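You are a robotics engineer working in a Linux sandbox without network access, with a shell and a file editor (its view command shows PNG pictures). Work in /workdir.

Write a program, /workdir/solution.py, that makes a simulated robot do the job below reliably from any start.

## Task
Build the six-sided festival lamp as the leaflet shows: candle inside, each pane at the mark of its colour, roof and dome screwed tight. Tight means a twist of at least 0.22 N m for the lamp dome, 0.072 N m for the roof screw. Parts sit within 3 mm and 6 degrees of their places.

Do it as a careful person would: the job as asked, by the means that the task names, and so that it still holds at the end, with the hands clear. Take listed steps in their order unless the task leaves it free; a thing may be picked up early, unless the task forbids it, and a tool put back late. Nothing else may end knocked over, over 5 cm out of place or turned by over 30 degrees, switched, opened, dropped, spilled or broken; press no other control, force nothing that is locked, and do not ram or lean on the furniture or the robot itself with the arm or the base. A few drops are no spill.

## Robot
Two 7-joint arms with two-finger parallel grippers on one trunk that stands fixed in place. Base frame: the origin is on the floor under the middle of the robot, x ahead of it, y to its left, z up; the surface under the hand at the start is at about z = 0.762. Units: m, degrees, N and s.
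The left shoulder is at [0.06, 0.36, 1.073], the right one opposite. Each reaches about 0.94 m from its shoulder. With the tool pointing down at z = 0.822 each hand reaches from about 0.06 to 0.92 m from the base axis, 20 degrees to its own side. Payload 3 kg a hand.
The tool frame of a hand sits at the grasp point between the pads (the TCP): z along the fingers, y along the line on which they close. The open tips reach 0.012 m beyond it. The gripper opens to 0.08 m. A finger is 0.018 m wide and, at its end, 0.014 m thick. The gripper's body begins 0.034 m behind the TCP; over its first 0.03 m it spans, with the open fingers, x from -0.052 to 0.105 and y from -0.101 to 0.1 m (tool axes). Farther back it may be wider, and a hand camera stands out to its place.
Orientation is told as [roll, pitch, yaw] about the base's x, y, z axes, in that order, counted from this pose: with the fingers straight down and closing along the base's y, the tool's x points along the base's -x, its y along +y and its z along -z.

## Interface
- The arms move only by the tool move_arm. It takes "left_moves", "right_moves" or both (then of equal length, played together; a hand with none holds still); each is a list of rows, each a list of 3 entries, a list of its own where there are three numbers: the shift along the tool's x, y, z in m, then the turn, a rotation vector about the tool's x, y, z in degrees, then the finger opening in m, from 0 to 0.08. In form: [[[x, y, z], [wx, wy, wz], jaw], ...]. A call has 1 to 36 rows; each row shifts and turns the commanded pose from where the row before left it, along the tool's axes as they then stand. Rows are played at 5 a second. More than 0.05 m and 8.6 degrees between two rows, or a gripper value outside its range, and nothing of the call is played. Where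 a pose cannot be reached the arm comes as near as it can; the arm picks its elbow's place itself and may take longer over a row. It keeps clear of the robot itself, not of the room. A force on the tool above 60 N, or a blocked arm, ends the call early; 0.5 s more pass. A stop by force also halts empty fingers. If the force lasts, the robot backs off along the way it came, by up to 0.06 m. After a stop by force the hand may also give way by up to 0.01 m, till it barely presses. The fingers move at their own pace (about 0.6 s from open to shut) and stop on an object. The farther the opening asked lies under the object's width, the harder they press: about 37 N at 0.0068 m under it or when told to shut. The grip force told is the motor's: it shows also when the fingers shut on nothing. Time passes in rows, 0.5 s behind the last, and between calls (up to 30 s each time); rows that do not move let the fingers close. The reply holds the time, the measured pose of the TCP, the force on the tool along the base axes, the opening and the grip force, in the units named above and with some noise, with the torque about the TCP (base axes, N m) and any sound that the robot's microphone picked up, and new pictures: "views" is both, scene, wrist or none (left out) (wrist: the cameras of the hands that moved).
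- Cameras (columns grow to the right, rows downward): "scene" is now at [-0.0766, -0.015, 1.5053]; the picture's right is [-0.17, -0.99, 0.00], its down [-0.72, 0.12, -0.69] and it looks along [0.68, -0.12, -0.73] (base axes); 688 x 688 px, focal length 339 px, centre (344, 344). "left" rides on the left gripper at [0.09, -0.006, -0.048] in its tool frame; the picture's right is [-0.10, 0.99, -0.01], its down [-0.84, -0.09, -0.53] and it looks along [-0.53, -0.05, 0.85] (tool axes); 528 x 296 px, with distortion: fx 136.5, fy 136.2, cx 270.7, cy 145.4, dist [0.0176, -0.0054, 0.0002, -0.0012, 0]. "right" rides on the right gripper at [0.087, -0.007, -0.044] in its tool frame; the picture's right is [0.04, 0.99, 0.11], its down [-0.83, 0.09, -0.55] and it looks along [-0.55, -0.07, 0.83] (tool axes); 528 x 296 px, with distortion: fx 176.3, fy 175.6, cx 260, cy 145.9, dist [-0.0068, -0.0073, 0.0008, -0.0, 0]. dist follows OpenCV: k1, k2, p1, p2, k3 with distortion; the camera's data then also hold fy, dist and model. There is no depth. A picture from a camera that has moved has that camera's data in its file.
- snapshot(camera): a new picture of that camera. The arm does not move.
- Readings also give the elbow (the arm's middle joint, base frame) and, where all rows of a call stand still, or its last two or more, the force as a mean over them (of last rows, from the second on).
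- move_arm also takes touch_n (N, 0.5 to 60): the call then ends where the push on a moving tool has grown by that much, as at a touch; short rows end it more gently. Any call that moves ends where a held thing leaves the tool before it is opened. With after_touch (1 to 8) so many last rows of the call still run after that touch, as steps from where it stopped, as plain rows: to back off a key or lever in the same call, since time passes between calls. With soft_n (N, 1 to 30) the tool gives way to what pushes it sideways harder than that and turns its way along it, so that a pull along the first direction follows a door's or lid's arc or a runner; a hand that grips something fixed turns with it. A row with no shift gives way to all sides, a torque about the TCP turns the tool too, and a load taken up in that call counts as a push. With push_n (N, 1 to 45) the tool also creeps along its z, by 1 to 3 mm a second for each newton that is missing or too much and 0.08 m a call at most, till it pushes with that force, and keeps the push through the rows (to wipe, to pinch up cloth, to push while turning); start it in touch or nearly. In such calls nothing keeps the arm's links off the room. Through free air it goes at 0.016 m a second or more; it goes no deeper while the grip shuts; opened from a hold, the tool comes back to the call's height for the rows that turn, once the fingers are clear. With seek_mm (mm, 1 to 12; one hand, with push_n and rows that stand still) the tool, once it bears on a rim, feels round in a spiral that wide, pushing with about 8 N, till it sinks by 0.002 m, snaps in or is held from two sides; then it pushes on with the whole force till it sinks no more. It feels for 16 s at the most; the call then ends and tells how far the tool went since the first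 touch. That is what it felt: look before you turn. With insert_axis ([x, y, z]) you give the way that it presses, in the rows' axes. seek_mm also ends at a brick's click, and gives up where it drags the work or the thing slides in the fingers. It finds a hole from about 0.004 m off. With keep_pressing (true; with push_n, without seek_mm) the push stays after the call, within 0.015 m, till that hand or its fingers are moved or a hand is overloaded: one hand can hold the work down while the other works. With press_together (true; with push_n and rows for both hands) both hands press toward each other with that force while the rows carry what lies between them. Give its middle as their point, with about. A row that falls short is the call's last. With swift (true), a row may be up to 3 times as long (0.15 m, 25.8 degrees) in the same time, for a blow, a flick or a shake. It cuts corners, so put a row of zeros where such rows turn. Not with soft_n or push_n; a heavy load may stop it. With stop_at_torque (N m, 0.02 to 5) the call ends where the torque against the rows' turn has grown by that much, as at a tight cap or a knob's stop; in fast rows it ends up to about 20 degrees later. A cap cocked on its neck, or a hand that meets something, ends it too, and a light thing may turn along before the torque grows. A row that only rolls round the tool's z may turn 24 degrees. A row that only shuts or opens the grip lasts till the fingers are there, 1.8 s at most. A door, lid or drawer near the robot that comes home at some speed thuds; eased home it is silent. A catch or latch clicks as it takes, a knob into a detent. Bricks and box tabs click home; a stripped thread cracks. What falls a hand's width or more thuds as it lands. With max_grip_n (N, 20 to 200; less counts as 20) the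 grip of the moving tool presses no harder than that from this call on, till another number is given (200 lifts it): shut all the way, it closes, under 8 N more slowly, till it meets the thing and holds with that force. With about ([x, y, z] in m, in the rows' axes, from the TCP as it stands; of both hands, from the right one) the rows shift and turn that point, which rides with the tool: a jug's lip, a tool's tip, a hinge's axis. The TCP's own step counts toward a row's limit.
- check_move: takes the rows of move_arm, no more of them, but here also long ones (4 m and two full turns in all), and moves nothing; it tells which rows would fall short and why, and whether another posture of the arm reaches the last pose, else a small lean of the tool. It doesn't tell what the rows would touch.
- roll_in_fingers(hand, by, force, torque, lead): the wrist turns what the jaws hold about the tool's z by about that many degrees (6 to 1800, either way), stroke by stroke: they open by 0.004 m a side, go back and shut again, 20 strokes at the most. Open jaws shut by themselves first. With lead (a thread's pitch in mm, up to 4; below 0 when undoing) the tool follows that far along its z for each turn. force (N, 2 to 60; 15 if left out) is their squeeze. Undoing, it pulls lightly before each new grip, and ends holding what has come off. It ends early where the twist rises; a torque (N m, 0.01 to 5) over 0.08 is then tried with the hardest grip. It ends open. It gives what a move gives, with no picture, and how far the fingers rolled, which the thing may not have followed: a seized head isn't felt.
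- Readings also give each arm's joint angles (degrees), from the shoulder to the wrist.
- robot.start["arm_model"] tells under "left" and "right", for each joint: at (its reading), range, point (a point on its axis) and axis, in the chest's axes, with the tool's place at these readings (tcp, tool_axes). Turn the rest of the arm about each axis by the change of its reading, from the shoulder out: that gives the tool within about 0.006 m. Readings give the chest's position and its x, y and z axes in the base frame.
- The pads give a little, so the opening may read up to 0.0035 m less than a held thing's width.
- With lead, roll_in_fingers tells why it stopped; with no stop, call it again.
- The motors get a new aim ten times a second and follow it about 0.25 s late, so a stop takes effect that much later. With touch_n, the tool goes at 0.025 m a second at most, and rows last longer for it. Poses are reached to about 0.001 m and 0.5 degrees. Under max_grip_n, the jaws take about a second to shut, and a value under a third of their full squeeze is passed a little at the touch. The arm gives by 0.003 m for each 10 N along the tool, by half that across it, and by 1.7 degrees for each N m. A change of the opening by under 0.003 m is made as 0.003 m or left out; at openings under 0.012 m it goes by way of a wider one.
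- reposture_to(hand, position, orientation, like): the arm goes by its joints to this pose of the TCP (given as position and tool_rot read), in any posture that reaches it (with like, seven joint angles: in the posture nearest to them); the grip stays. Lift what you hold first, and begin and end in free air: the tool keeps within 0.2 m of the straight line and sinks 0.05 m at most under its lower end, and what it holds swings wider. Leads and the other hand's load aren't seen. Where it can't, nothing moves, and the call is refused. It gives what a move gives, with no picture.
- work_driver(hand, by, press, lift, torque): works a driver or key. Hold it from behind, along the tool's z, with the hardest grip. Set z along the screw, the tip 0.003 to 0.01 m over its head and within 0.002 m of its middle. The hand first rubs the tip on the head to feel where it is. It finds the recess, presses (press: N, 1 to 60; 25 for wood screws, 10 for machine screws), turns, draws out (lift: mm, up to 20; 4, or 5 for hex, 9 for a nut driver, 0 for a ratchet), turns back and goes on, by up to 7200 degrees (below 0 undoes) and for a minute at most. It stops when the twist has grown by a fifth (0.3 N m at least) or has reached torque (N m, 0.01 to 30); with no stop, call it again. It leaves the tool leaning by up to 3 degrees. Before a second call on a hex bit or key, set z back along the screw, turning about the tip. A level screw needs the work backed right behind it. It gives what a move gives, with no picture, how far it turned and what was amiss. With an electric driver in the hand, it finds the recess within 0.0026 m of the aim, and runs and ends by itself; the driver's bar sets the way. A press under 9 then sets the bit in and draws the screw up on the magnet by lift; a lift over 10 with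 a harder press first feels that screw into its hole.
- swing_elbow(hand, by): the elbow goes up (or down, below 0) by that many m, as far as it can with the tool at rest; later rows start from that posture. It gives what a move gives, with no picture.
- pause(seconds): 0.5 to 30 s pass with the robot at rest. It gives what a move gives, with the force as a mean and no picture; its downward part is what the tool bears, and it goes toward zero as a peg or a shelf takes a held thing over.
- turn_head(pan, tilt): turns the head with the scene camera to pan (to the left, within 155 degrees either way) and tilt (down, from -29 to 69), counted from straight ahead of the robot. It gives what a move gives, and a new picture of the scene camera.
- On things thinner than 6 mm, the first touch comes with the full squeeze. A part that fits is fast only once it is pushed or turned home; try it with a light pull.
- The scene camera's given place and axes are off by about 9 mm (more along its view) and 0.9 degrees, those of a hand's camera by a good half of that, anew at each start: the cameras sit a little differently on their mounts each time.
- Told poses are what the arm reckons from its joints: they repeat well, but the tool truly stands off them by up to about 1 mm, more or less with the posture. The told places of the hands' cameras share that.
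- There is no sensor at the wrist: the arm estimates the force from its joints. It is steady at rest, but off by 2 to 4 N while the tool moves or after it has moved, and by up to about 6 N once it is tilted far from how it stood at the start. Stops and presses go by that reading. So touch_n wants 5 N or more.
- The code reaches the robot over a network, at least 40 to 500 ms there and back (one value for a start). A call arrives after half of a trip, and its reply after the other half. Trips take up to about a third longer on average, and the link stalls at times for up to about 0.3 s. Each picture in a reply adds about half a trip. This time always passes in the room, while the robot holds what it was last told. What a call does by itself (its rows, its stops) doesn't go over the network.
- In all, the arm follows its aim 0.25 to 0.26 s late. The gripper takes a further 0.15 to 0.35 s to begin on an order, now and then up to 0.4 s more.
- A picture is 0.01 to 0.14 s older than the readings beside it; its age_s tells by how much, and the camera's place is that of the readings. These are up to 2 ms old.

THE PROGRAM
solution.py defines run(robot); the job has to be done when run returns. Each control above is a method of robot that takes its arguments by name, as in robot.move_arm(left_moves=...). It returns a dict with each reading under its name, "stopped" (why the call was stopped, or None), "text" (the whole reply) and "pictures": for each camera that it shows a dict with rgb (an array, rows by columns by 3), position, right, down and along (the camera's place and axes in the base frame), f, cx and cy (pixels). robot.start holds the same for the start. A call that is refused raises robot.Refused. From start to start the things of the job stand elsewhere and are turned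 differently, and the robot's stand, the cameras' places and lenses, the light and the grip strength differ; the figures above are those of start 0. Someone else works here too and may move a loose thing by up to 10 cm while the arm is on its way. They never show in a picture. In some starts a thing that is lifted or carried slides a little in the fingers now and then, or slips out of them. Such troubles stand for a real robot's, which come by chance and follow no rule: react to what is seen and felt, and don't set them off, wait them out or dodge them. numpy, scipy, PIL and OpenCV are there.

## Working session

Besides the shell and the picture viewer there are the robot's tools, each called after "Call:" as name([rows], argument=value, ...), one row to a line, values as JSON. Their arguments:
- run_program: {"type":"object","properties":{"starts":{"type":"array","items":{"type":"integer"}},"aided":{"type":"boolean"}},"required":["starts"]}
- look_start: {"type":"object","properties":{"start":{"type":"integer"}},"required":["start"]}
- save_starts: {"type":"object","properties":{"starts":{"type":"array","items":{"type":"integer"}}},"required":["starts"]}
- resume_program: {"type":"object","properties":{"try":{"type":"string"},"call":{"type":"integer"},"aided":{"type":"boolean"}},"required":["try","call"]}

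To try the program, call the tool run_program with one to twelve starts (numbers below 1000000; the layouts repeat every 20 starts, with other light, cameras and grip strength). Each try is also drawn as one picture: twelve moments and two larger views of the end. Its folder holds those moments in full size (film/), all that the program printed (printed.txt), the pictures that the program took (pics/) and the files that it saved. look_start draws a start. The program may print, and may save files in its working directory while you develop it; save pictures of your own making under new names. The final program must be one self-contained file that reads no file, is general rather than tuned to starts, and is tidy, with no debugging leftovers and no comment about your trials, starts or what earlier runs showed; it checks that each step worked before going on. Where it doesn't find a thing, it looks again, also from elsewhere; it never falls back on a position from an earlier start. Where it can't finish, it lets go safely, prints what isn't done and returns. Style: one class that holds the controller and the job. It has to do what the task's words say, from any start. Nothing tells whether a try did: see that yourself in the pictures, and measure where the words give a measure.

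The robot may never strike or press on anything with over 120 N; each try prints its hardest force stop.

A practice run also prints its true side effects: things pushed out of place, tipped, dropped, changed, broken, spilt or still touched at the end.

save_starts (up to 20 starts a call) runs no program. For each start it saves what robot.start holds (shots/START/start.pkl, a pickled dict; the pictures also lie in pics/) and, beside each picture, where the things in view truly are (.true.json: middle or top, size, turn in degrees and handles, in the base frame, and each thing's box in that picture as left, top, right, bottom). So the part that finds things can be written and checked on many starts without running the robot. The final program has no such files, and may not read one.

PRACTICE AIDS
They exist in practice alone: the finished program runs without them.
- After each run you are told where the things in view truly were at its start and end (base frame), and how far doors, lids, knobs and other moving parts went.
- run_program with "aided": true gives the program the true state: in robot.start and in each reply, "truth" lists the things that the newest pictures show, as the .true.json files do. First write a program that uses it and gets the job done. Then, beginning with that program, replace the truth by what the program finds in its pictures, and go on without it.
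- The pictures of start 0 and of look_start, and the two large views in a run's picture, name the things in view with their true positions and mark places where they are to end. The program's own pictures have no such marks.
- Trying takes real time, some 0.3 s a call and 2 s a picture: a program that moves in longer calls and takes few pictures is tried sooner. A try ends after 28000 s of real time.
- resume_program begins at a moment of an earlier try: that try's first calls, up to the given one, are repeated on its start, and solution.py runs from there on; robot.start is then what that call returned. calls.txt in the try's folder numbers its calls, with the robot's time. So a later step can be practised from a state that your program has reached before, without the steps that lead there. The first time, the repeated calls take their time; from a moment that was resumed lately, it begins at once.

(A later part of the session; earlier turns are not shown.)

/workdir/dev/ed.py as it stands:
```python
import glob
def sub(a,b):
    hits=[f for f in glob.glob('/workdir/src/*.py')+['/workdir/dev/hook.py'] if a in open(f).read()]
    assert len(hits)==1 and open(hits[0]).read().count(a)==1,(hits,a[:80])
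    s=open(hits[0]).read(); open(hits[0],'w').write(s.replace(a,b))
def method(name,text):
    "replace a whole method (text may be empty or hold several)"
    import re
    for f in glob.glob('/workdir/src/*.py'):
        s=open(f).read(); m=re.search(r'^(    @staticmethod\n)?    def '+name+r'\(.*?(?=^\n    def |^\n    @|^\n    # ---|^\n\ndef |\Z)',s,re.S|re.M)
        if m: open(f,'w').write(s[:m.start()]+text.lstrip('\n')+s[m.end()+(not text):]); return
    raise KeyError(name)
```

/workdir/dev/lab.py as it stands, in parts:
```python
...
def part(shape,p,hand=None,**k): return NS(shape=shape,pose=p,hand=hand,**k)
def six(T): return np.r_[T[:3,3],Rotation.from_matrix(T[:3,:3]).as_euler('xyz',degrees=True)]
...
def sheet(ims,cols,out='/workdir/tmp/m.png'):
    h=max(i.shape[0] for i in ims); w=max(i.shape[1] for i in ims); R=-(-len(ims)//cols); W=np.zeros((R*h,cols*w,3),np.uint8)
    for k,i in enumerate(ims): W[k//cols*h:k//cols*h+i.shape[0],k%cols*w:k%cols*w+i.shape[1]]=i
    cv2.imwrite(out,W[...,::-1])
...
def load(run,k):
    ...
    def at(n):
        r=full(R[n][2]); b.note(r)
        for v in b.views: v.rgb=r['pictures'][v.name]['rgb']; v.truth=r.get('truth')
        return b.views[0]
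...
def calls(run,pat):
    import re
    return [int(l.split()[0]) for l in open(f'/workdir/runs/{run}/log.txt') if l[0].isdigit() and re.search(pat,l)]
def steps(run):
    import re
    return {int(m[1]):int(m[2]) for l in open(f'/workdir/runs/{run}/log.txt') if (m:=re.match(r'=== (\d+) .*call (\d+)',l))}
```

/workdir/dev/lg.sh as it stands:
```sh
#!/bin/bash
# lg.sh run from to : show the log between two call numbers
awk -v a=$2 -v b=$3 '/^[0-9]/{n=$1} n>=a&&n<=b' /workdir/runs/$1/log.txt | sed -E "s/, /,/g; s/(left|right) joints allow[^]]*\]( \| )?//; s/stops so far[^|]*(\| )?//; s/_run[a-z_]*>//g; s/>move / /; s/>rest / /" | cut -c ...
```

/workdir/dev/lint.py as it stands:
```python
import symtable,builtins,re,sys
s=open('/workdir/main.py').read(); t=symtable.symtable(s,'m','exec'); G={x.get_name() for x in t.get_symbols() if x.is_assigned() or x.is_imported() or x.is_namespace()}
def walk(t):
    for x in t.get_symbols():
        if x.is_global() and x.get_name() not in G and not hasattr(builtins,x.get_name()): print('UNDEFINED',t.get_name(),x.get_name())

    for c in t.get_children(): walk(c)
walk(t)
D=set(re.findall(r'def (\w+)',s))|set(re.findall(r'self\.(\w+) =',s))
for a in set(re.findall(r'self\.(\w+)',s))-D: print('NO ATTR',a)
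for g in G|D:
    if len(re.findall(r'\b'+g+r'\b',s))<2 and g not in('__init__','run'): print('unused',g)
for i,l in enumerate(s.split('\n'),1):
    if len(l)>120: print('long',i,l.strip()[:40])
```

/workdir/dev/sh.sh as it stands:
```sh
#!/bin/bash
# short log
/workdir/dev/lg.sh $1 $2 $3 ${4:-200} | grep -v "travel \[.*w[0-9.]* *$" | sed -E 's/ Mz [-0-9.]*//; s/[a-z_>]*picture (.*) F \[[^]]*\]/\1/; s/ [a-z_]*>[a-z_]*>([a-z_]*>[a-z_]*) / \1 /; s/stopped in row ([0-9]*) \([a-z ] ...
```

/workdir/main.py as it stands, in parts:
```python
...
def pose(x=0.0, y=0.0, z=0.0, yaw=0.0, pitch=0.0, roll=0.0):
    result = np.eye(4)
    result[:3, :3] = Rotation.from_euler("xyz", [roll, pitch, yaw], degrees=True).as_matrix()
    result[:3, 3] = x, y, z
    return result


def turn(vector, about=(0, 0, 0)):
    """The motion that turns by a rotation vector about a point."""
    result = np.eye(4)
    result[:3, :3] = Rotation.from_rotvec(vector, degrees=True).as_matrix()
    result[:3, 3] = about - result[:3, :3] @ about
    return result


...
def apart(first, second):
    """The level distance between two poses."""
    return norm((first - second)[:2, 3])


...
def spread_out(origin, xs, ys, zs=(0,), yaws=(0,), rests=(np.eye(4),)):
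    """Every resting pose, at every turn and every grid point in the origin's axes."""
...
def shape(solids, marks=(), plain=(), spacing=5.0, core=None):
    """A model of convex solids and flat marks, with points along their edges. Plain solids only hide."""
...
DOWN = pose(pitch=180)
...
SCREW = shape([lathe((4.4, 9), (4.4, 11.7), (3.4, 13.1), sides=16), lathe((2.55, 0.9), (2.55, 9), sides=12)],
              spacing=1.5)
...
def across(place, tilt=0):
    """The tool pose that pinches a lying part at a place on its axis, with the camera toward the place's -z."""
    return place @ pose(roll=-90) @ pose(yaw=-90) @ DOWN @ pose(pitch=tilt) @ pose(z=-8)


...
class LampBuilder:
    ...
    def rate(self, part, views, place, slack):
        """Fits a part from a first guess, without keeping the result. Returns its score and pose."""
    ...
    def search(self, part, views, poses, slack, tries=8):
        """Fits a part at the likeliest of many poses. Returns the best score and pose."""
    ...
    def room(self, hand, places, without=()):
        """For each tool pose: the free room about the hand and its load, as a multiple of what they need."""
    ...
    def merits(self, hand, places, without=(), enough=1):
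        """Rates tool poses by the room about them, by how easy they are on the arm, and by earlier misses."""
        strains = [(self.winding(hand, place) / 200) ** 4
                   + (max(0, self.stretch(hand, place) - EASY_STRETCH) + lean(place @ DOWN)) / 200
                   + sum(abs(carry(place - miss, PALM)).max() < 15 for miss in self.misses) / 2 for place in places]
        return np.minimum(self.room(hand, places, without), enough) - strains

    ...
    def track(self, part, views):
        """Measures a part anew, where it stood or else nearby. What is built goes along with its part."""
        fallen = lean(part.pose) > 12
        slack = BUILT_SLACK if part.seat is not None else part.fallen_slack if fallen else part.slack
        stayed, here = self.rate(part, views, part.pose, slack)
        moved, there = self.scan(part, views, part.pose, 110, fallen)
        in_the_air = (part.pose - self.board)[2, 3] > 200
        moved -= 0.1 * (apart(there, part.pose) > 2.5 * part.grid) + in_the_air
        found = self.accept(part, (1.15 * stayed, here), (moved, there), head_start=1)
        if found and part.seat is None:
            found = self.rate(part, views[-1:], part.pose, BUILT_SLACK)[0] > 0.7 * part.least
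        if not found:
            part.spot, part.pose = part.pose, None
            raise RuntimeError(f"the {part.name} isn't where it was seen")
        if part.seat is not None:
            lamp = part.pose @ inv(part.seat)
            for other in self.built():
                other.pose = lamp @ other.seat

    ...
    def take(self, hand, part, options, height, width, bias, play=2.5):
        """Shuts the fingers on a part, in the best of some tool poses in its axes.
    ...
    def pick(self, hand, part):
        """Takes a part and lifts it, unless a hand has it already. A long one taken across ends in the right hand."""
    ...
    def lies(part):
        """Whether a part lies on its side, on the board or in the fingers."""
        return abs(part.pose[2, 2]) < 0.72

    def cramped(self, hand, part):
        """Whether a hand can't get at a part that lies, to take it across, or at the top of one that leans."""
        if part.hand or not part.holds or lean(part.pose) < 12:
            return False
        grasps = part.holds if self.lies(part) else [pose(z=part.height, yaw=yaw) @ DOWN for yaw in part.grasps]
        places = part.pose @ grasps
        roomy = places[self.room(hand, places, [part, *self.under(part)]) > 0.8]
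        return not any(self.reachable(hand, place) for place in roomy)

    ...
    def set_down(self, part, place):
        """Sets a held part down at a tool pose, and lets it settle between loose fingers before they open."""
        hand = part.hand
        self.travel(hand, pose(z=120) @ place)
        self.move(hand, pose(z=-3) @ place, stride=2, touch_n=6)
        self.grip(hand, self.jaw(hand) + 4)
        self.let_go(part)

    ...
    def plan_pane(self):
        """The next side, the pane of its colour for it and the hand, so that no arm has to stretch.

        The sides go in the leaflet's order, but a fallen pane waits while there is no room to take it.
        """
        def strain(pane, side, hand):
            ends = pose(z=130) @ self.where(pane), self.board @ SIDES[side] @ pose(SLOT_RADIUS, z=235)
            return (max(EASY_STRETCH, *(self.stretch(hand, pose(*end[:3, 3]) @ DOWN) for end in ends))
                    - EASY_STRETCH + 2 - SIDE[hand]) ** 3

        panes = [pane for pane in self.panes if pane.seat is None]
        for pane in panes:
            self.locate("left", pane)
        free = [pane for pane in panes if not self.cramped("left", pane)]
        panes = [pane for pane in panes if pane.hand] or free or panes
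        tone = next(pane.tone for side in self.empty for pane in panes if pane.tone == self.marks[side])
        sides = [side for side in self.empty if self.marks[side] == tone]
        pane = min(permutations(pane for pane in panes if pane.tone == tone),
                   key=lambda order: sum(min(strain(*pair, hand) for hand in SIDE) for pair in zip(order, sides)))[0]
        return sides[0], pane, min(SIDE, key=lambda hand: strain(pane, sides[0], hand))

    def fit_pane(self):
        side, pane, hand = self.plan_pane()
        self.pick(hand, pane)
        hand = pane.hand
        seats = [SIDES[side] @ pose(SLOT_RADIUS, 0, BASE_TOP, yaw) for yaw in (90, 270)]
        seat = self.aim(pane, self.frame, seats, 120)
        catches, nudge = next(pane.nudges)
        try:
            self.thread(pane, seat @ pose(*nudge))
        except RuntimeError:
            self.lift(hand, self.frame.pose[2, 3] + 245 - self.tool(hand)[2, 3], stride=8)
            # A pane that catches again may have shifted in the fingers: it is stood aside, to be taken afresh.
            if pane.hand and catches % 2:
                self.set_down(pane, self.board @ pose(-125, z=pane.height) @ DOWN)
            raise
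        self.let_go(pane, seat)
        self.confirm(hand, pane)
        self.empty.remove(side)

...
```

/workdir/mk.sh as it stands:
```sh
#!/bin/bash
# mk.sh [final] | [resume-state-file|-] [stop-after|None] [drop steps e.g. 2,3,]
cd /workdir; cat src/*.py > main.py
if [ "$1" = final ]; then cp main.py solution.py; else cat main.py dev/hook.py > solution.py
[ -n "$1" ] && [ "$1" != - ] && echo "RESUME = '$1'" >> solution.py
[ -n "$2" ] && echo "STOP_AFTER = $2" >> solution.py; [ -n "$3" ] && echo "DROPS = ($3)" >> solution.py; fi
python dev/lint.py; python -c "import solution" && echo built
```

View /workdir/tmp/m.png

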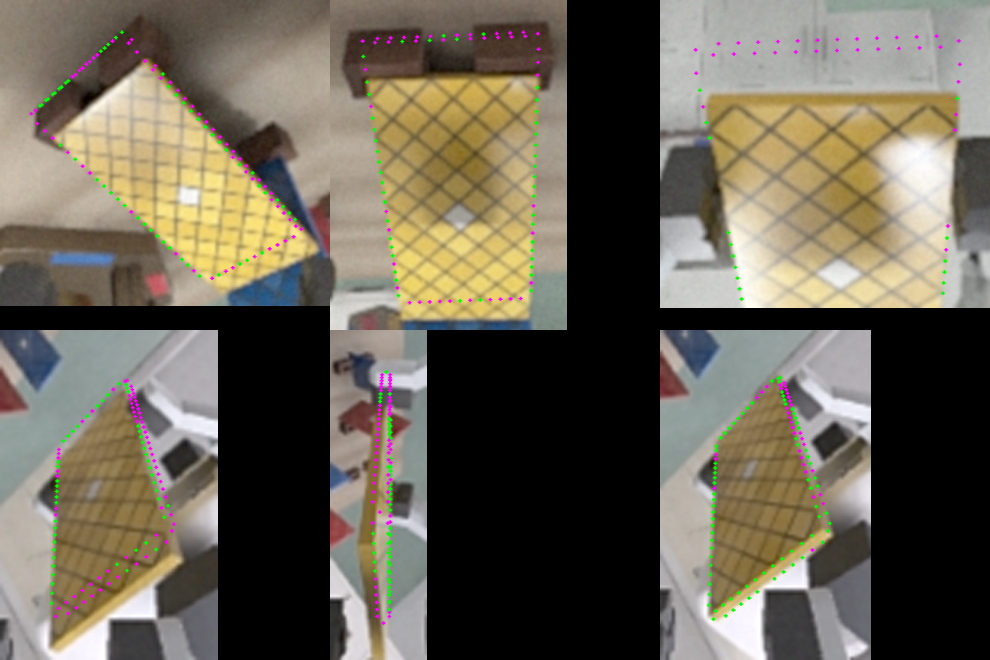

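```bash
cd /workdir/dev && cat > e.py <<'E'
from ed import *
sub('''        stayed, here = self.rate(part, views, part.pose, slack)
''','''        stayed, here = self.rate(part, views, part.pose, slack)
        if fallen and part.shape is not SCREW:
            tilts = [turn((tilt, 0, 0), (0, 0, 30)) for tilt in range(-30, 31, 3)]
            nearby = spread_out(part.pose, (-3, 0, 3), range(-12, 13, 3), range(-16, 17, 4), rests=tilts)
            stayed, here = max((stayed, here), self.search(part, views, nearby, slack), key=itemgetter(0))
''')
sub('''            # A pane that catches again may have shifted in the fingers: it is stood aside, to be taken afresh.
            if pane.hand and catches % 2:
                self.set_down(pane, self.board @ pose(-125, z=pane.height) @ DOWN)
''','''            # A pane that catches again may have shifted in the fingers, so it is stood aside and taken afresh.
            if pane.hand and catches % 2:
                self.set_down(pane, self.board @ pose(-125, z=pane.height) @ DOWN)
                self.pick(hand, pane)
''')
E
python e.py; cd ..; dev/sh.sh 075_start185 163 181 190 | grep "search\|!!!" | cut -c1-135;  dev/sh.sh 075_start185 314 446 190 | grep "search\|take_fallen>take .*TOUCH\|take>grip\|check" | cut -c1-135 | sed -E 's/ F \[[^]]*\]//' | head -42; cd dev; python - <<'E'
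from lab import *
run='075_start185'; b=load(run,6); ns=[n for n in calls(run,'PIC') if n>316]; print(ns)
sheet([b.at(n).rgb for n in (ns[0],ns[1],ns[3],ns[-1])],2)
y=[p for p in b.panes if p.tone=='yellow' and p.seat is None][0]; b.openings['left']=60.5
P=y.pose@y.holds; print(six(y.pose)); print(b.room('left',P,[y]).reshape(-1,4).T);  print(b.room('left',P,[y,*b.panes]).reshape(-1,4).T)
E
```

```text
!!! Trouble with pane 2: the yellow pane slipped out of the fingers
    search yellow pane  True [0.33,0.72] [414.7,187.4,802.8,89.9,28.3,-86.2] 
    search red pane  False [0.17,0.25] [375.4,225.9,788.2,0.2,-0.3,3.2] 
!!! Trouble with pane 2: the red pane isn't where it was seen
    search red pane  True [0.33,0.7] [375.7,218.8,791.6,40.6,3.5,-173.4] 
314 check left hand would fall short: row 8 (row 8: joint 4,7 at its end (1 is at the shoulder); short by 0.091 m and 0.0 degrees; anot
    search yellow pane  True [0.84,0.54] [415.0,187.1,802.5,89.5,28.1,-86.4] 
325 t683 l take_fallen>take [382.7,174.9,820.4] [-27.9,-0.4,-176.1] w60.0  r11 TOUCH
327 t685 l take>grip [382.9,175.0,821.3] [-28.0,-0.4,-176.1] w60.0  
329 check left hand would fall short: row 8 (row 8: joint 4,7 at its end (1 is at the shoulder); short by 0.079 m and 0.0 degrees; anot
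    search yellow pane  True [0.85,0.62] [414.9,186.9,802.8,89.7,28.1,-86.4] 
339 t706 l take_fallen>take [403.4,176.3,820.6] [-27.9,-0.4,-176.1] w60.0  r11 TOUCH
341 t708 l take>grip [403.6,176.4,821.5] [-28.0,-0.4,-176.1] w60.0  
343 check left hand would fall short: row 8 (row 8: joint 4,7 at its end (1 is at the shoulder); short by 0.079 m and 0.0 degrees; anot
    search yellow pane  True [0.76,0.56] [414.4,187.2,803.3,90.5,28.0,-85.9] 
350 t727 l take_fallen>take [343.2,173.8,820.4] [27.9,-0.4,3.8] w60.0  r12 TOUCH
352 t729 l take>grip [343.2,173.7,820.4] [28.0,-0.4,3.8] w60.0  
    search yellow pane  True [0.77,0.6] [414.3,187.2,803.2,90.1,28.2,-85.9] 
362 t755 l take_fallen>take [322.8,170.6,820.5] [28.0,-0.1,3.9] w60.0  r12 TOUCH
364 t757 l take>grip [323.4,171.2,821.3] [28.1,-0.1,4.0] w60.0  
    search yellow pane  True [0.78,0.58] [414.1,187.1,803.2,90.3,28.0,-86.0] 
377 t785 l take_fallen>take [343.2,172.8,820.4] [27.7,-0.2,3.9] w60.0  r12 TOUCH
379 t787 l take>grip [343.2,172.8,821.4] [27.8,-0.2,3.9] w60.0  
    search yellow pane  True [0.77,0.58] [414.6,187.1,803.2,90.2,28.4,-85.8] 
392 t816 l take_fallen>take [322.5,170.7,820.6] [28.3,0.1,4.3] w60.0  r11 TOUCH
394 t818 l take>grip [322.9,171.3,821.3] [28.4,0.1,4.3] w60.0  
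    search yellow pane  True [0.84,0.64] [415.3,187.0,802.6,89.7,28.0,-86.3] 
405 t847 l take_fallen>take [383.8,175.9,820.3] [-27.8,-0.4,-176.3] w59.7  r12 TOUCH
407 t850 l take>grip [383.9,175.9,820.3] [-27.8,-0.4,-176.3] w59.7  
    search yellow pane  True [0.83,0.56] [415.2,186.8,803.1,89.9,27.9,-86.3] 
419 t870 l take_fallen>take [404.0,176.2,820.4] [-27.8,-0.2,-176.1] w60.0  r12 TOUCH
421 t873 l take>grip [404.1,177.2,821.4] [-27.9,-0.2,-176.1] w60.0  
    search yellow pane  True [0.85,0.74] [415.4,186.9,803.1,89.9,28.1,-86.2] 
431 t891 l take_fallen>take [364.9,166.0,836.4] [-28.1,0.0,-176.2] w60.0  r5 TOUCH
433 t893 l take>grip [364.9,166.1,837.0] [-28.1,0.0,-176.2] w60.0  
    search yellow pane  True [0.83,0.62] [414.9,187.0,802.7,89.8,28.2,-86.3] 
443 t912 l take_fallen>take [389.1,174.9,821.7] [-28.3,10.8,177.5] w60.0  r11 TOUCH
445 t914 l take>grip [389.1,175.2,822.7] [-28.4,10.9,177.5] w60.0  
[317, 320, 332, 335, 346, 348, 358, 360, 370, 372, 385, 387, 400, 403, 412, 415, 426, 429, 438, 441]
[414.69 187.44 802.76  89.87  28.34 -86.17]
[[-1.29 -1.78 -1.29 -2.29 -1.29 -1.28 -1.75 -1.27 -2.29 -1.27]
 [-2.2  -2.2  -2.2  -2.2  -2.2  -2.21 -2.22 -2.21 -2.22 -2.21]
 [-3.1  -3.1  -3.11 -3.1  -3.11 -3.06 -3.06 -3.06 -3.06 -3.06]
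 [-3.25 -3.25 -3.25 -3.24 -3.25 -3.26 -3.26 -3.26 -3.27 -3.26]]
[[-1.29 -1.78 -1.29 -2.29 -1.29 -1.28 -1.75 -1.27 -2.29 -1.27]
 [-2.2  -2.2  -2.2  -2.2  -2.2  -2.21 -2.22 -2.21 -2.22 -2.21]
 [-3.1  -3.1  -3.11 -3.1  -3.11 -3.06 -3.06 -3.06 -3.06 -3.06]
 [-3.25 -3.25 -3.25 -3.24 -3.25 -3.26 -3.26 -3.26 -3.27 -3.26]]
```

View /workdir/tmp/m.png

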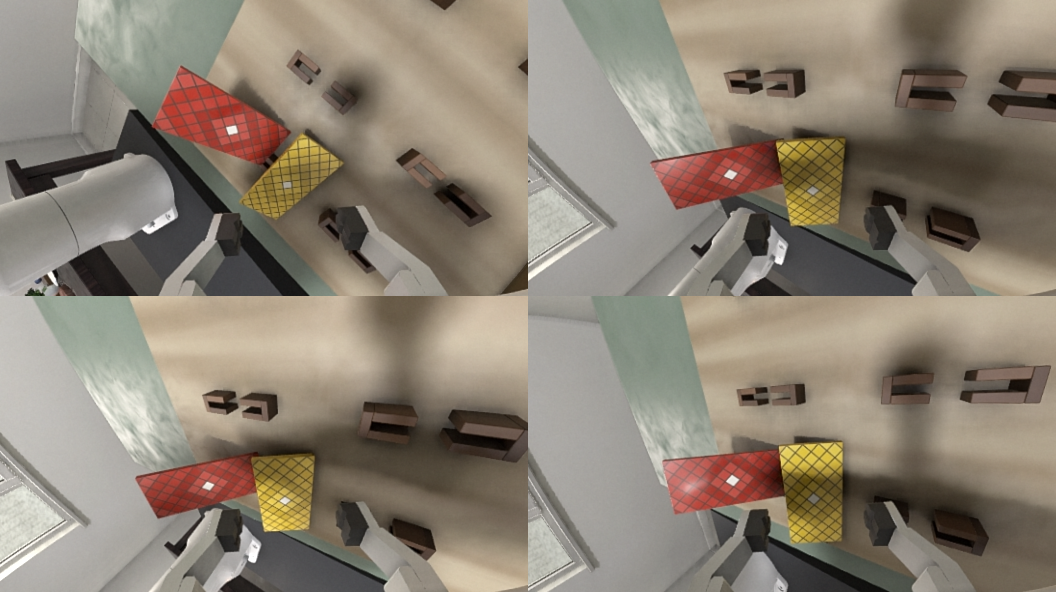

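```bash
cd /workdir/dev && cat > e.py <<'E'
from ed import *
method('take_fallen','''    @staticmethod
    def level_holds(part):
        """The tool poses that take a lying part across. If one side is propped up, they stay nearly level."""
        roll = 0.8 * np.arctan2(part.pose[2, 0], abs(part.pose[2, 1]))
        deeper = part.shape.corners[:, 0].max() * abs(np.sin(roll))
        return pose(yaw=-np.degrees(roll)) @ part.holds @ pose(z=deeper)

    def take_fallen(self, hand, part):
        """Takes a lying part across its width. Its foot is taken to be the end nearer to where it stood."""
        width, holds = np.ptp(part.shape.corners[:, 0]) - 0.7, self.level_holds(part)
        self.openings[hand] = width + 11
        self.take(hand, part, holds, 45, width,
                  [-apart(part.pose @ hold @ pose(50), part.spot) / 400 for hold in holds], max(2.5, width / 10))
''')
sub('''        grasps = part.holds if self.lies(part) else [pose(z=part.height, yaw=yaw) @ DOWN for yaw in part.grasps]
        places = part.pose @ grasps
''','''        by_top = [pose(z=part.height, yaw=yaw) @ DOWN for yaw in part.grasps]
        places = part.pose @ (self.level_holds(part) if self.lies(part) else by_top)
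''')
sub('''            tilts = [turn((tilt, 0, 0), (0, 0, 30)) for tilt in range(-30, 31, 3)]
            nearby = spread_out(part.pose, (-3, 0, 3), range(-12, 13, 3), range(-16, 17, 4), rests=tilts)
''','''            tilts = [turn((tilt, 0, 0), (0, 0, 30)) for tilt in range(-30, 31, 3)]
            nearby = spread_out(part.pose, (-3, 0, 3), range(-9, 10, 3), range(-16, 17, 4), range(-20, 21, 10), tilts)
''')
E
python e.py; python - <<'E'
from lab import *
b=load('075_start185',6); b.at(317)
y=[p for p in b.panes if p.tone=='yellow' and p.seat is None][0]; b.openings['left']=60.5
P=y.pose@b.level_holds(y); print(six(P[0]@DOWN),six(P[20]@DOWN),b.board[2,3]); print(b.room('left',P,[y]).reshape(-1,4).T)
print(steps('075_start185'),steps('075_start157'))
E
cd ..; ./mk.sh /workdir/runs/075_start185/state6.pkl,/workdir/runs/075_start157/state3.pkl -2
```

```text
[ 382.74  185.43  801.15   -5.67   -0.11 -176.11] [342.94 182.73 801.23   5.67   0.11   3.89] 789.1354145517017
[[-0.9  -2.03 -0.9  -2.6  -1.65 -0.88 -2.   -0.88 -2.62 -0.88]
 [-1.12 -2.04 -1.24 -2.6  -1.65 -0.88 -2.01 -0.88 -2.62 -1.05]
 [-0.9  -2.21 -0.9  -2.6  -1.65 -0.76 -2.18 -0.64 -2.62 -0.62]
 [-1.36 -2.09 -1.6  -2.6  -1.65 -1.51 -2.06 -1.01 -2.62 -1.12]]
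{0: 0, 1: 32, 2: 58, 3: 147, 4: 208, 5: 239, 6: 313} {0: 0, 1: 32, 2: 59, 3: 130}
built
```

```bash
cd /workdir/dev && cat > e.py <<'E'
from ed import *
sub('''        panes = [pane for pane in panes if pane.hand] or free or panes
''','''        panes = [pane for pane in panes if pane.hand] or free or [max(panes, key=ease)]
''')
sub('''        panes = [pane for pane in self.panes if pane.seat is None]
''','''        def ease(pane):
            return self.merits("left", pane.pose @ self.level_holds(pane), [pane]).max()

        panes = [pane for pane in self.panes if pane.seat is None]
''')
E
python e.py; cd ..; ./mk.sh /workdir/runs/075_start185/state6.pkl,/workdir/runs/075_start157/state3.pkl -2 3,
```

```text
built
```

Call:
resume_program(try="075_start185", call=313)

```text
start 185: the program ran to its end; ended at 911 s after 116 calls; force stops 1, the hardest at 65 N; side effects: none; picture: runs/076_start185/film.png
truly, at the start (base frame, m): yellow mosaic pane middle [0.52, 0.244, 0.841], turned 152.0 degrees; red mosaic pane middle [0.375, 0.226, 0.841], turned -177.0 degrees; blue mosaic pane middle [0.349, 0.116, 0.841], turned 108.0 degrees; yellow mosaic pane middle [0.434, 0.216, 0.841], turned 39.0 degrees; red mosaic pane middle [0.432, 0.108, 0.841], turned -1.0 degrees; blue mosaic pane middle [0.531, 0.126, 0.841], turned 96.0 degrees; battery candle middle [0.465, -0.174, 0.837], turned -39.0 degrees; lamp roof middle [0.424, -0.358, 0.807], turned 75.0 degrees; roof screw middle [0.354, -0.198, 0.804], turned 113.0 degrees; roof screw middle [0.356, -0.228, 0.804], turned -86.0 degrees; lamp dome middle [0.569, -0.227, 0.824], turned -16.0 degrees; electric cross screwdriver middle [0.576, -0.39, 0.948], turned -86.0 degrees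; way bar (green end pushed in: it drives in; red: o middle [0.571, -0.39, 0.897], slid to 0.005 (shut -0.005, open 0.005); tool block middle [0.577, -0.389, 0.824], turned -86.0 degrees; lamp frame middle [0.489, -0.059, 0.85], turned -86.0 degrees; festival lamp leaflet middle [0.791, -0.016, 0.918], turned -91.0 degrees
truly, at the end (base frame, m): yellow mosaic pane middle [0.431, -0.062, 0.857], turned -87.0 degrees; red mosaic pane middle [0.514, -0.007, 0.857], turned 153.0 degrees; blue mosaic pane middle [0.519, -0.106, 0.857], turned -147.0 degrees; yellow mosaic pane middle [0.546, -0.055, 0.857], turned -87.0 degrees; red mosaic pane middle [0.463, -0.11, 0.857], turned -28.0 degrees; blue mosaic pane middle [0.458, -0.01, 0.857], turned 33.0 degrees; battery candle middle [0.488, -0.059, 0.853], turned -40.0 degrees; lamp roof middle [0.424, -0.357, 0.807], turned 75.0 degrees; lamp dome middle [0.569, -0.227, 0.824], turned -16.0 degrees; electric cross screwdriver middle [0.576, -0.39, 0.948], turned -86.0 degrees; way bar (green end pushed in: it drives in; red: o middle [0.571, -0.39, 0.897], slid to 0.005 (shut -0.005, open 0.005); tool block middle [0.577, -0.389, 0.824], turned -86.0 degrees
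truly, parts that move: way bar (green end pushed in: it drives in; red: o slides from -5 (shut) to 5 (open) mm: 5 at the start, 5 to 5 on the way, 5 at the end; electric cross screwdriver shaft turns from 0 (shut) to 360 (open) degrees: -0 at the start, -0 to -0 on the way, -0 at the end
[377] Trouble with pane 6: the fingers missed the yellow pane
[429] The lamp is built.
[429] sim 910s real 357s
```

```bash
cd /workdir; dev/sh.sh 076_start185 313 405 230 | grep "search\|take_fallen>take \|take>grip\|force\|lift>lift\|!!!" | cut -c1-175 | head -42
```

```text
    search red pane  True [0.48,0.6] [373.0,221.7,788.9,40.3,-4.7,-176.1] 
    search red pane  True [0.94,0.81] [374.0,217.1,791.9,43.9,-4.2,-176.2] 
329 t690 l take_fallen>take [375.1,256.8,841.4] [-8.8,32.8,-88.1] F [0.1,0.1,-0.2] w60.0  
330 t692 l take>grip [375.1,256.8,841.3] [-8.5,32.8,-87.9] F [0.2,0.0,-0.8] w49.9  
331 t694 l lift>lift [375.6,256.8,916.4] [-8.5,32.8,-87.9] F [0.8,0.2,-1.5] w49.9  
    search red pane HELD True [0.77] [41.6,-0.0,-4.0,-76.6,4.1,91.0] 
    search red pane  True [0.8,-0.89] [431.4,61.1,1039.2,46.0,-0.2,0.4] 
341 t719 r take>grip [431.7,-6.7,1104.7] [46.2,-0.1,0.7] F [1.8,-1.3,0.2] w4.1  
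    search red pane HELD True [0.88] [0.2,-0.1,93.8,179.9,-0.1,-180.0] 
    search frame  True [0.87,0.75] [488.9,-58.8,788.7,0.0,-0.1,2.9] 
353 t743 r lift>lift [525.6,-13.2,999.0] [0.1,7.3,-27.0] F [-5.2,1.3,1.1] w4.1  
359 t756 r lift>lift [515.5,-9.2,939.5] [0.0,-0.2,-27.5] F [-0.2,0.3,0.1] w22.0  
    search yellow pane  True [0.84,0.73] [414.6,187.0,802.4,89.9,27.7,-86.4] 
373 t788 l take_fallen>take [333.0,181.0,804.9] [5.1,0.1,3.7] F [0.8,0.1,-1.6] w60.9  r19 TOUCH
374 t789 l lift>lift [333.2,181.0,805.6] [5.1,0.1,3.8] F [1.4,-0.2,-1.9] w60.9  
375 t791 l take>grip [335.0,180.0,817.3] [4.4,-0.1,3.7] F [0.2,-1.4,12.0] w27.8  r1 the force on the tool passed its limit at 65 N (the readings are from after the stop); the 
376 t794 l take>grip [336.1,179.1,819.3] [3.7,-0.2,3.5] F [0.2,0.1,-0.6] w60.0  
377 t795 l take_fallen>take [332.2,178.4,844.3] [5.4,0.2,4.0] F [0.8,0.9,0.3] w60.0  
!!! Trouble with pane 6: the fingers missed the yellow pane
    search yellow pane  True [0.31,0.84] [417.3,182.7,800.2,89.4,21.9,-85.6] 
    search yellow pane  True [0.89,0.64] [417.8,182.7,801.3,90.0,23.3,-85.2] 
393 t831 l take_fallen>take [396.1,180.2,805.4] [-5.9,0.3,-175.4] F [-0.9,0.1,-0.2] w60.0  r22 TOUCH
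394 t832 l lift>lift [396.1,180.2,805.4] [-5.9,0.3,-175.3] F [-0.3,-0.1,-1.8] w60.0  
395 t834 l take>grip [396.1,180.2,805.6] [-5.9,0.3,-175.3] F [-0.3,-0.5,-1.7] w48.1  
396 t836 l lift>lift [396.0,180.0,881.3] [-5.9,0.3,-175.3] F [1.1,0.4,-2.5] w48.1  
    search yellow pane HELD True [0.73] [21.7,-0.3,4.2,-90.3,-17.7,89.7] 
    search yellow pane  True [0.83,-0.66] [431.0,58.4,1039.3,44.9,0.7,-0.1] 
```

Call:
resume_program(try="075_start157", call=130)

```text
start 157: the program ran to its end; ended at 465 s after 99 calls; force stops 0; side effects: none; picture: runs/077_start157/film.png
truly, at the start (base frame, m): yellow mosaic pane middle [0.494, 0.114, 0.797], turned -90.0 degrees; red mosaic pane middle [0.563, 0.225, 0.797], turned 105.0 degrees; blue mosaic pane middle [0.505, 0.235, 0.797], turned -171.0 degrees; yellow mosaic pane middle [0.658, 0.23, 0.797], turned -168.0 degrees; red mosaic pane middle [0.677, 0.107, 0.8], turned -90.0 degrees; blue mosaic pane middle [0.584, 0.114, 0.797], turned -90.0 degrees; battery candle middle [0.547, -0.223, 0.793], turned -54.0 degrees; lamp roof middle [0.49, -0.361, 0.763], turned -62.0 degrees; roof screw middle [0.438, -0.185, 0.751], turned 124.0 degrees; roof screw middle [0.434, -0.211, 0.751], turned 119.0 degrees; lamp dome middle [0.699, -0.254, 0.78], turned -68.0 degrees; electric cross screwdriver middle [0.617, -0.376, 0.904], turned -125.0 degrees; way bar (green end pushed in: it drives in; red: o middle [0.614, -0.373, 0.853], slid to 0.005 (shut -0.005, open 0.005); electric cross screwdriver shaft middle [0.619, -0.377, 0.8], turned to -0.0 degrees (shut 0.0, open 360.0); tool block middle [0.62, -0.376, 0.78], turned -99.0 degrees; lamp frame middle [0.597, -0.054, 0.806],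 turned -94.0 degrees
truly, at the end (base frame, m): yellow mosaic pane middle [0.653, -0.057, 0.813], turned 84.0 degrees; red mosaic pane middle [0.561, -0.098, 0.813], turned 144.0 degrees; blue mosaic pane middle [0.505, 0.235, 0.797], turned -171.0 degrees; yellow mosaic pane middle [0.538, -0.046, 0.813], turned 84.0 degrees; red mosaic pane middle [0.677, 0.114, 0.797], turned -90.0 degrees; blue mosaic pane middle [0.588, 0.114, 0.797], turned -90.0 degrees; battery candle middle [0.596, -0.052, 0.809], turned -86.0 degrees; lamp roof middle [0.49, -0.361, 0.763], turned -62.0 degrees; lamp dome middle [0.699, -0.254, 0.78], turned -68.0 degrees; electric cross screwdriver middle [0.617, -0.376, 0.904], turned -125.0 degrees; way bar (green end pushed in: it drives in; red: o middle [0.614, -0.373, 0.853], slid to 0.005 (shut -0.005, open 0.005)
truly, parts that move: way bar (green end pushed in: it drives in; red: o slides from -5 (shut) to 5 (open) mm: 5 at the start, 5 to 5 on the way, 5 at the end; electric cross screwdriver shaft turns from 0 (shut) to 360 (open) degrees: -0 at the start, -0 to -0 on the way, -0 at the end
[143] Trouble with pane 2: the yellow pane slipped out of the fingers
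[229] The lamp is built.
[229] sim 465s real 256s
```

```bash
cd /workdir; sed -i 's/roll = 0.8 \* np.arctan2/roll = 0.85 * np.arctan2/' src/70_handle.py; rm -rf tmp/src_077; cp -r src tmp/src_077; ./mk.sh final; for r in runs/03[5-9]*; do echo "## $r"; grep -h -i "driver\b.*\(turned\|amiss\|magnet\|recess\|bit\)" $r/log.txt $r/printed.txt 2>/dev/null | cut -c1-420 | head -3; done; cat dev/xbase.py
```

```text
built
## runs/035_start11
## runs/036_start11
## runs/037_start11
## runs/038_start11
## runs/039_start11
def _save(b,spy,k):
    S={x:getattr(b,x) for x in b.__dict__ if x in('cameras','openings','board','marks','empty')}
    _pk.dump({**S,'_k':11,'_n':spy.n,'_parts':[{x:getattr(p,x) for x in('pose','hand','spot','seat','source')} for p in b.parts]},open(f'state{k}.pkl','wb')); print('saved',k)
def _tell(b,spy,tag):
    H=inv(b.holder.pose)
    s=[(carry(H,np.array(t['centre'])*1000).round(1).tolist(),t['tilt'],t['yaw']) for t in b.reply.get('truth') or [] if t['name'].endswith('roof screw') and norm(carry(H,np.array(t['centre'])*1000))<80]
    tip=(H@b.where(b.driver))[:3,3].round(1).tolist() if b.driver.hand else ''
    print(tag,'tip',tip,'F',b.reply['right_contact_force'],'Mz',b.reply['right_ft_torque'][2],s,(b.reply['stopped'] or '')[:40])
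```

```bash
cd /workdir; grep -l "work_driver" runs/0[0-3]*/calls.txt; for r in $(grep -l "work_driver" runs/01[0-8]*/calls.txt runs/035*/calls.txt); do d=$(dirname $r); echo "## $d"; grep -h "work_driver" $d/calls.txt | tr '\n' ';'; grep -h "work_driver" $d/solution.py | tail -2 | cut -c1-200; cut -c1-330 $d/printed.txt | tail -7; done
```

```text
runs/010_start14/calls.txt
runs/011_start14/calls.txt
runs/015_start14/calls.txt
runs/017_start0/calls.txt
runs/017_start14/calls.txt
runs/019_start14/calls.txt
runs/021_start14/calls.txt
runs/022_start14/calls.txt
runs/023_start14/calls.txt
runs/026_start14/calls.txt
runs/027_start17/calls.txt
runs/030_start15/calls.txt
runs/034_start10/calls.txt
runs/034_start12/calls.txt
runs/034_start16/calls.txt
runs/034_start18/calls.txt
runs/034_start19/calls.txt
runs/034_start4/calls.txt
runs/034_start5/calls.txt
runs/035_start11/calls.txt
## runs/010_start14
169 351.9 s work_driver;176 418.1 s work_driver;183 473.1 s work_driver;190 505.9 s work_driver;    def drive(tag,**k): b.note(robot.work_driver(hand=h,**k)); b.say(h,tag); b.pic(h,tag); b.tell('screw,frame,lamp roof')
     truth lamp roof[0.362 -0.268 0.958] y96.0 t24 [0.9 1.015]; electric cross screwdr[0.372 -0.225 1.114] y-104.0 t12 [1.042 1.185]; electric cross screwdr[0.359 -0.209 1.012] y-2163.5 tNone None; lamp frame[0.399 -0.196 0.864] y-9.0 t11 [0.782 0.946];
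over hole t=479.0 p=[0.4917 -0.1375 1.129] r=[-0.1 -0.1 88.3] F=[0.9 -0.7 -7.6] M=[0.29 0.13 0.03] w=0.0425 g=43.8 stops so far: 4, the hardest at 90 N
     truth electric cross screwdr[0.492 -0.142 1.094] y-89.0 t6 [1.025 1.164]; electric cross screwdr[0.491 -0.131 0.991] y-2163.5 tNone None;
drive t=505.9 p=[0.4977 -0.1395 1.0858] r=[0.1 -0.3 88.3] F=[1.1 -1.2 -3.0] M=[0.1 0.13 0.02] w=0.0425 g=43.9 stops so far: 4, the hardest at 90 N | turned: 0.0 | stopped: the bit has left its recess
     truth lamp roof[0.524 -0.188 0.92] y113.0 t11 [0.887 0.952]; electric cross screwdr[0.497 -0.144 1.051] y-89.0 t7 [0.982 1.12]; electric cross screwdr[0.496 -0.132 0.948] y-2163.5 tNone None; lamp frame[0.399 -0.195 0.864] y-10.0 t11 [0.783 0.946];
driver back t=514.6 p=[0.5482 -0.4078 1.047] r=[0.0 0.3 88.1] F=[-0.8 -1.3 -3.5] M=[0.16 -0.11 0.09] w=0.0425 g=43.8 stops so far: 4, the hardest at 90 N | stopped in row 6 (right hand): TOUCH
     truth electric cross screwdr[0.532 -0.572 0.877] y-2163.5 tNone None; electric cross screwdr[0.547 -0.663 0.828] y100.0 t118 [0.778 0.879];
## runs/011_start14
173 354.4 s work_driver;179 451.6 s work_driver;    def drive(tag,**k): b.note(robot.work_driver(hand=h,**k)); b.say(h,tag+str(k)); r=b.last; b.pic(h,tag); b.tell('screw'); return r
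pick{'by': 360 'press': 8 'lift': 18} t=354.4 p=[0.3436 -0.1997 1.0103] r=[0.0 -0.5 87.7] F=[0.0 0.4 -4.2] M=[-0.16 -0.31 -0.01] w=0.0422 g=43.5 turned: 0.0 | stopped: the bit has found no recess
     truth roof screw[0.344 -0.197 0.805] y-108.0 t0 [0.799 0.812]; roof screw[0.344 -0.226 0.805] y66.0 t0 [0.799 0.812]; electric cross screwdr[0.344 -0.2 0.965] y-92.0 t1 [0.897 1.032]; electric cross screwdr[0.344 -0.199 0.861] y-286.3 tNone None;
{'stopped': 'the bit has found no recess', 't': 354.4, 'head pan, tilt': [-10.1, 50.8], 'turned': 0.0}
pick{'by': 360 'press': 5 'lift': 18} t=451.6 p=[0.3431 -0.1967 1.0472] r=[-0.3 -0.8 22.2] F=[0.6 -0.5 -3.2] M=[0.1 -0.28 -0.05] w=0.0422 g=43.6 turned: 0.0 | stopped: nothing hangs on the bit
     truth roof screw[0.346 -0.197 0.805] y111.0 t0 [0.799 0.812]; electric cross screwdr[0.343 -0.197 1.002] y-158.0 t1 [0.934 1.069]; electric cross screwdr[0.345 -0.197 0.898] y-1083.9 tNone None;
{'stopped': 'nothing hangs on the bit', 't': 451.6, 'head pan, tilt': [-10.1, 50.8], 'turned': 0.0}
## runs/015_start14
189 397.5 s work_driver;197 511.7 s work_driver;202 604.1 s work_driver;            aim(Z(np.add(sc,(.0003,0)),.027),R); b.note(robot.work_driver(hand=h,**k)); rep(f'wd {k}'); b.pic(h,'wd'); rep('wd')
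wd {'by': 90, 'press': 4, 'lift': 15} 397.5 [ 345.2 -197.4  810.9] 22.4 Fz -4.1 [([0.345, -0.198, 0.81], -821.7)] [([0.345, -0.197, 0.806], 11.0, 9)] the bit has found no recess
wd 398.3 [ 345.2 -197.4  810.9] 22.4 Fz -4.2 [([0.345, -0.198, 0.81], -821.7)] [([0.345, -0.197, 0.806], 11.0, 9)] 
wd {'by': 90, 'press': 8.5, 'lift': 10} 511.7 [ 345.  -197.3  840.5] 87.8 Fz -4.8 [([0.345, -0.198, 0.84], -1479.7)] [([0.345, -0.197, 0.805], 141.0, 0)] nothing hangs on the bit
wd 512.5 [ 345.  -197.3  840.5] 87.8 Fz -4.6 [([0.345, -0.198, 0.84], -1479.7)] [([0.345, -0.197, 0.805], 141.0, 0)] 
wd {'by': 90, 'press': 7, 'lift': 20} 604.1 [ 344.3 -198.9  850.7] 21.7 Fz -4.0 [([0.344, -0.199, 0.85], -2625.2)] [([0.346, -0.197, 0.805], 7.0, 0)] nothing hangs on the bit
wd 604.9 [ 344.3 -198.9  850.7] 21.7 Fz -3.9 [([0.344, -0.199, 0.85], -2625.2)] [([0.346, -0.197, 0.805], 7.0, 0)] 
## runs/017_start0
15 131.8 s work_driver;22 234.0 s work_driver;            b.note(robot.work_driver(hand=h,by=360,press=5,lift=14)); rep('wd'); b.pic(h,'wd'); rep('wd')
over 22.6 [ 460.6 -253.3  800.6] 0.0 Fz -1.6 [([0.462, -0.253, 0.801], 0.0)] [([0.461, -0.253, 0.788], -170.0, 0), ([0.461, -0.283, 0.788], -139.0, 0)] 
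wd 131.8 [ 460.5 -252.6  826.9] -65.9 Fz -4.5 [([0.461, -0.254, 0.827], -623.5)] [([0.461, -0.254, 0.788], -146.0, 0), ([0.461, -0.283, 0.788], -139.0, 0)] nothing hangs on the bit
wd 132.7 [ 460.5 -252.6  826.9] -65.9 Fz -4.4 [([0.461, -0.254, 0.827], -623.5)] [([0.461, -0.254, 0.788], -146.0, 0), ([0.461, -0.283, 0.788], -139.0, 0)] 
over 139.9 [ 461.7 -283.   800.4] 0.1 Fz -3.6 [([0.462, -0.283, 0.801], -623.5)] [([0.461, -0.254, 0.788], -146.0, 0), ([0.461, -0.283, 0.788], -139.0, 0)] 
wd 234.0 [ 460.5 -284.8  794.2] -65.7 Fz -3.2 [([0.461, -0.286, 0.794], -846.6)] [([0.461, -0.254, 0.788], -146.0, 0), ([0.461, -0.284, 0.788], -8.0, 0)] the bit has found no recess
wd 234.9 [ 460.5 -284.8  794.2] -65.7 Fz -3.2 [([0.461, -0.286, 0.794], -846.6)] [([0.461, -0.254, 0.788], -146.0, 0), ([0.461, -0.284, 0.788], -8.0, 0)] 
## runs/017_start14
15 100.0 s work_driver;22 179.0 s work_driver;            b.note(robot.work_driver(hand=h,by=360,press=5,lift=14)); rep('wd'); b.pic(h,'wd'); rep('wd')
over 22.7 [ 345.4 -196.4  818.2] -2.0 Fz -3.5 [([0.347, -0.196, 0.818], 0.0)] [] 
wd 100.0 [ 344.1 -195.7  844.1] -67.8 Fz -4.8 [([0.345, -0.197, 0.844], -375.6)] [] nothing hangs on the bit
wd 100.8 [ 344.1 -195.7  844.1] -67.8 Fz -4.7 [([0.345, -0.197, 0.844], -375.6)] [] 
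over 107.6 [ 343.8 -226.3  817.6] -2.3 Fz -3.7 [([0.345, -0.226, 0.817], -375.6)] [] 
wd 179.0 [ 337.3 -229.   841.7] -68.2 Fz -4.6 [([0.338, -0.23, 0.841], -1296.7)] [] nothing hangs on the bit
wd 179.8 [ 337.3 -229.   841.7] -68.2 Fz -4.7 [([0.338, -0.23, 0.841], -1296.7)] [] 
## runs/035_start11
360 772.2 s work_driver;        stopped = self.call("work_driver", hand=hand, by=7200, press=12, lift=4)
    b.call('work_driver',hand=h,by=360,press=7,lift=18); _tell(b,spy,'wd'); b.picture(h); _tell(b,spy,'wd')
[352] hover tip [-0.6, -14.8, 19.6] F [-0.2, -0.8, -1.5] Mz -0.09 [] 
[352] saved 50
[354] touch tip [0.6, -14.5, 10.9] F [1.3, 0.2, -1.0] Mz 0.13 [] 
[356] lifted tip [-0.8, -14.8, 37.1] F [0.0, -1.4, -1.8] Mz -0.11 [] 
[360] wd tip [-0.1, -16.5, 17.0] F [-0.6, -0.5, -0.4] Mz -0.07 [] the bit has found no recess
[361] wd tip [-0.1, -16.5, 16.9] F [-0.6, -0.4, -0.4] Mz -0.07 [] 
[361] sim 773s real 250s
```

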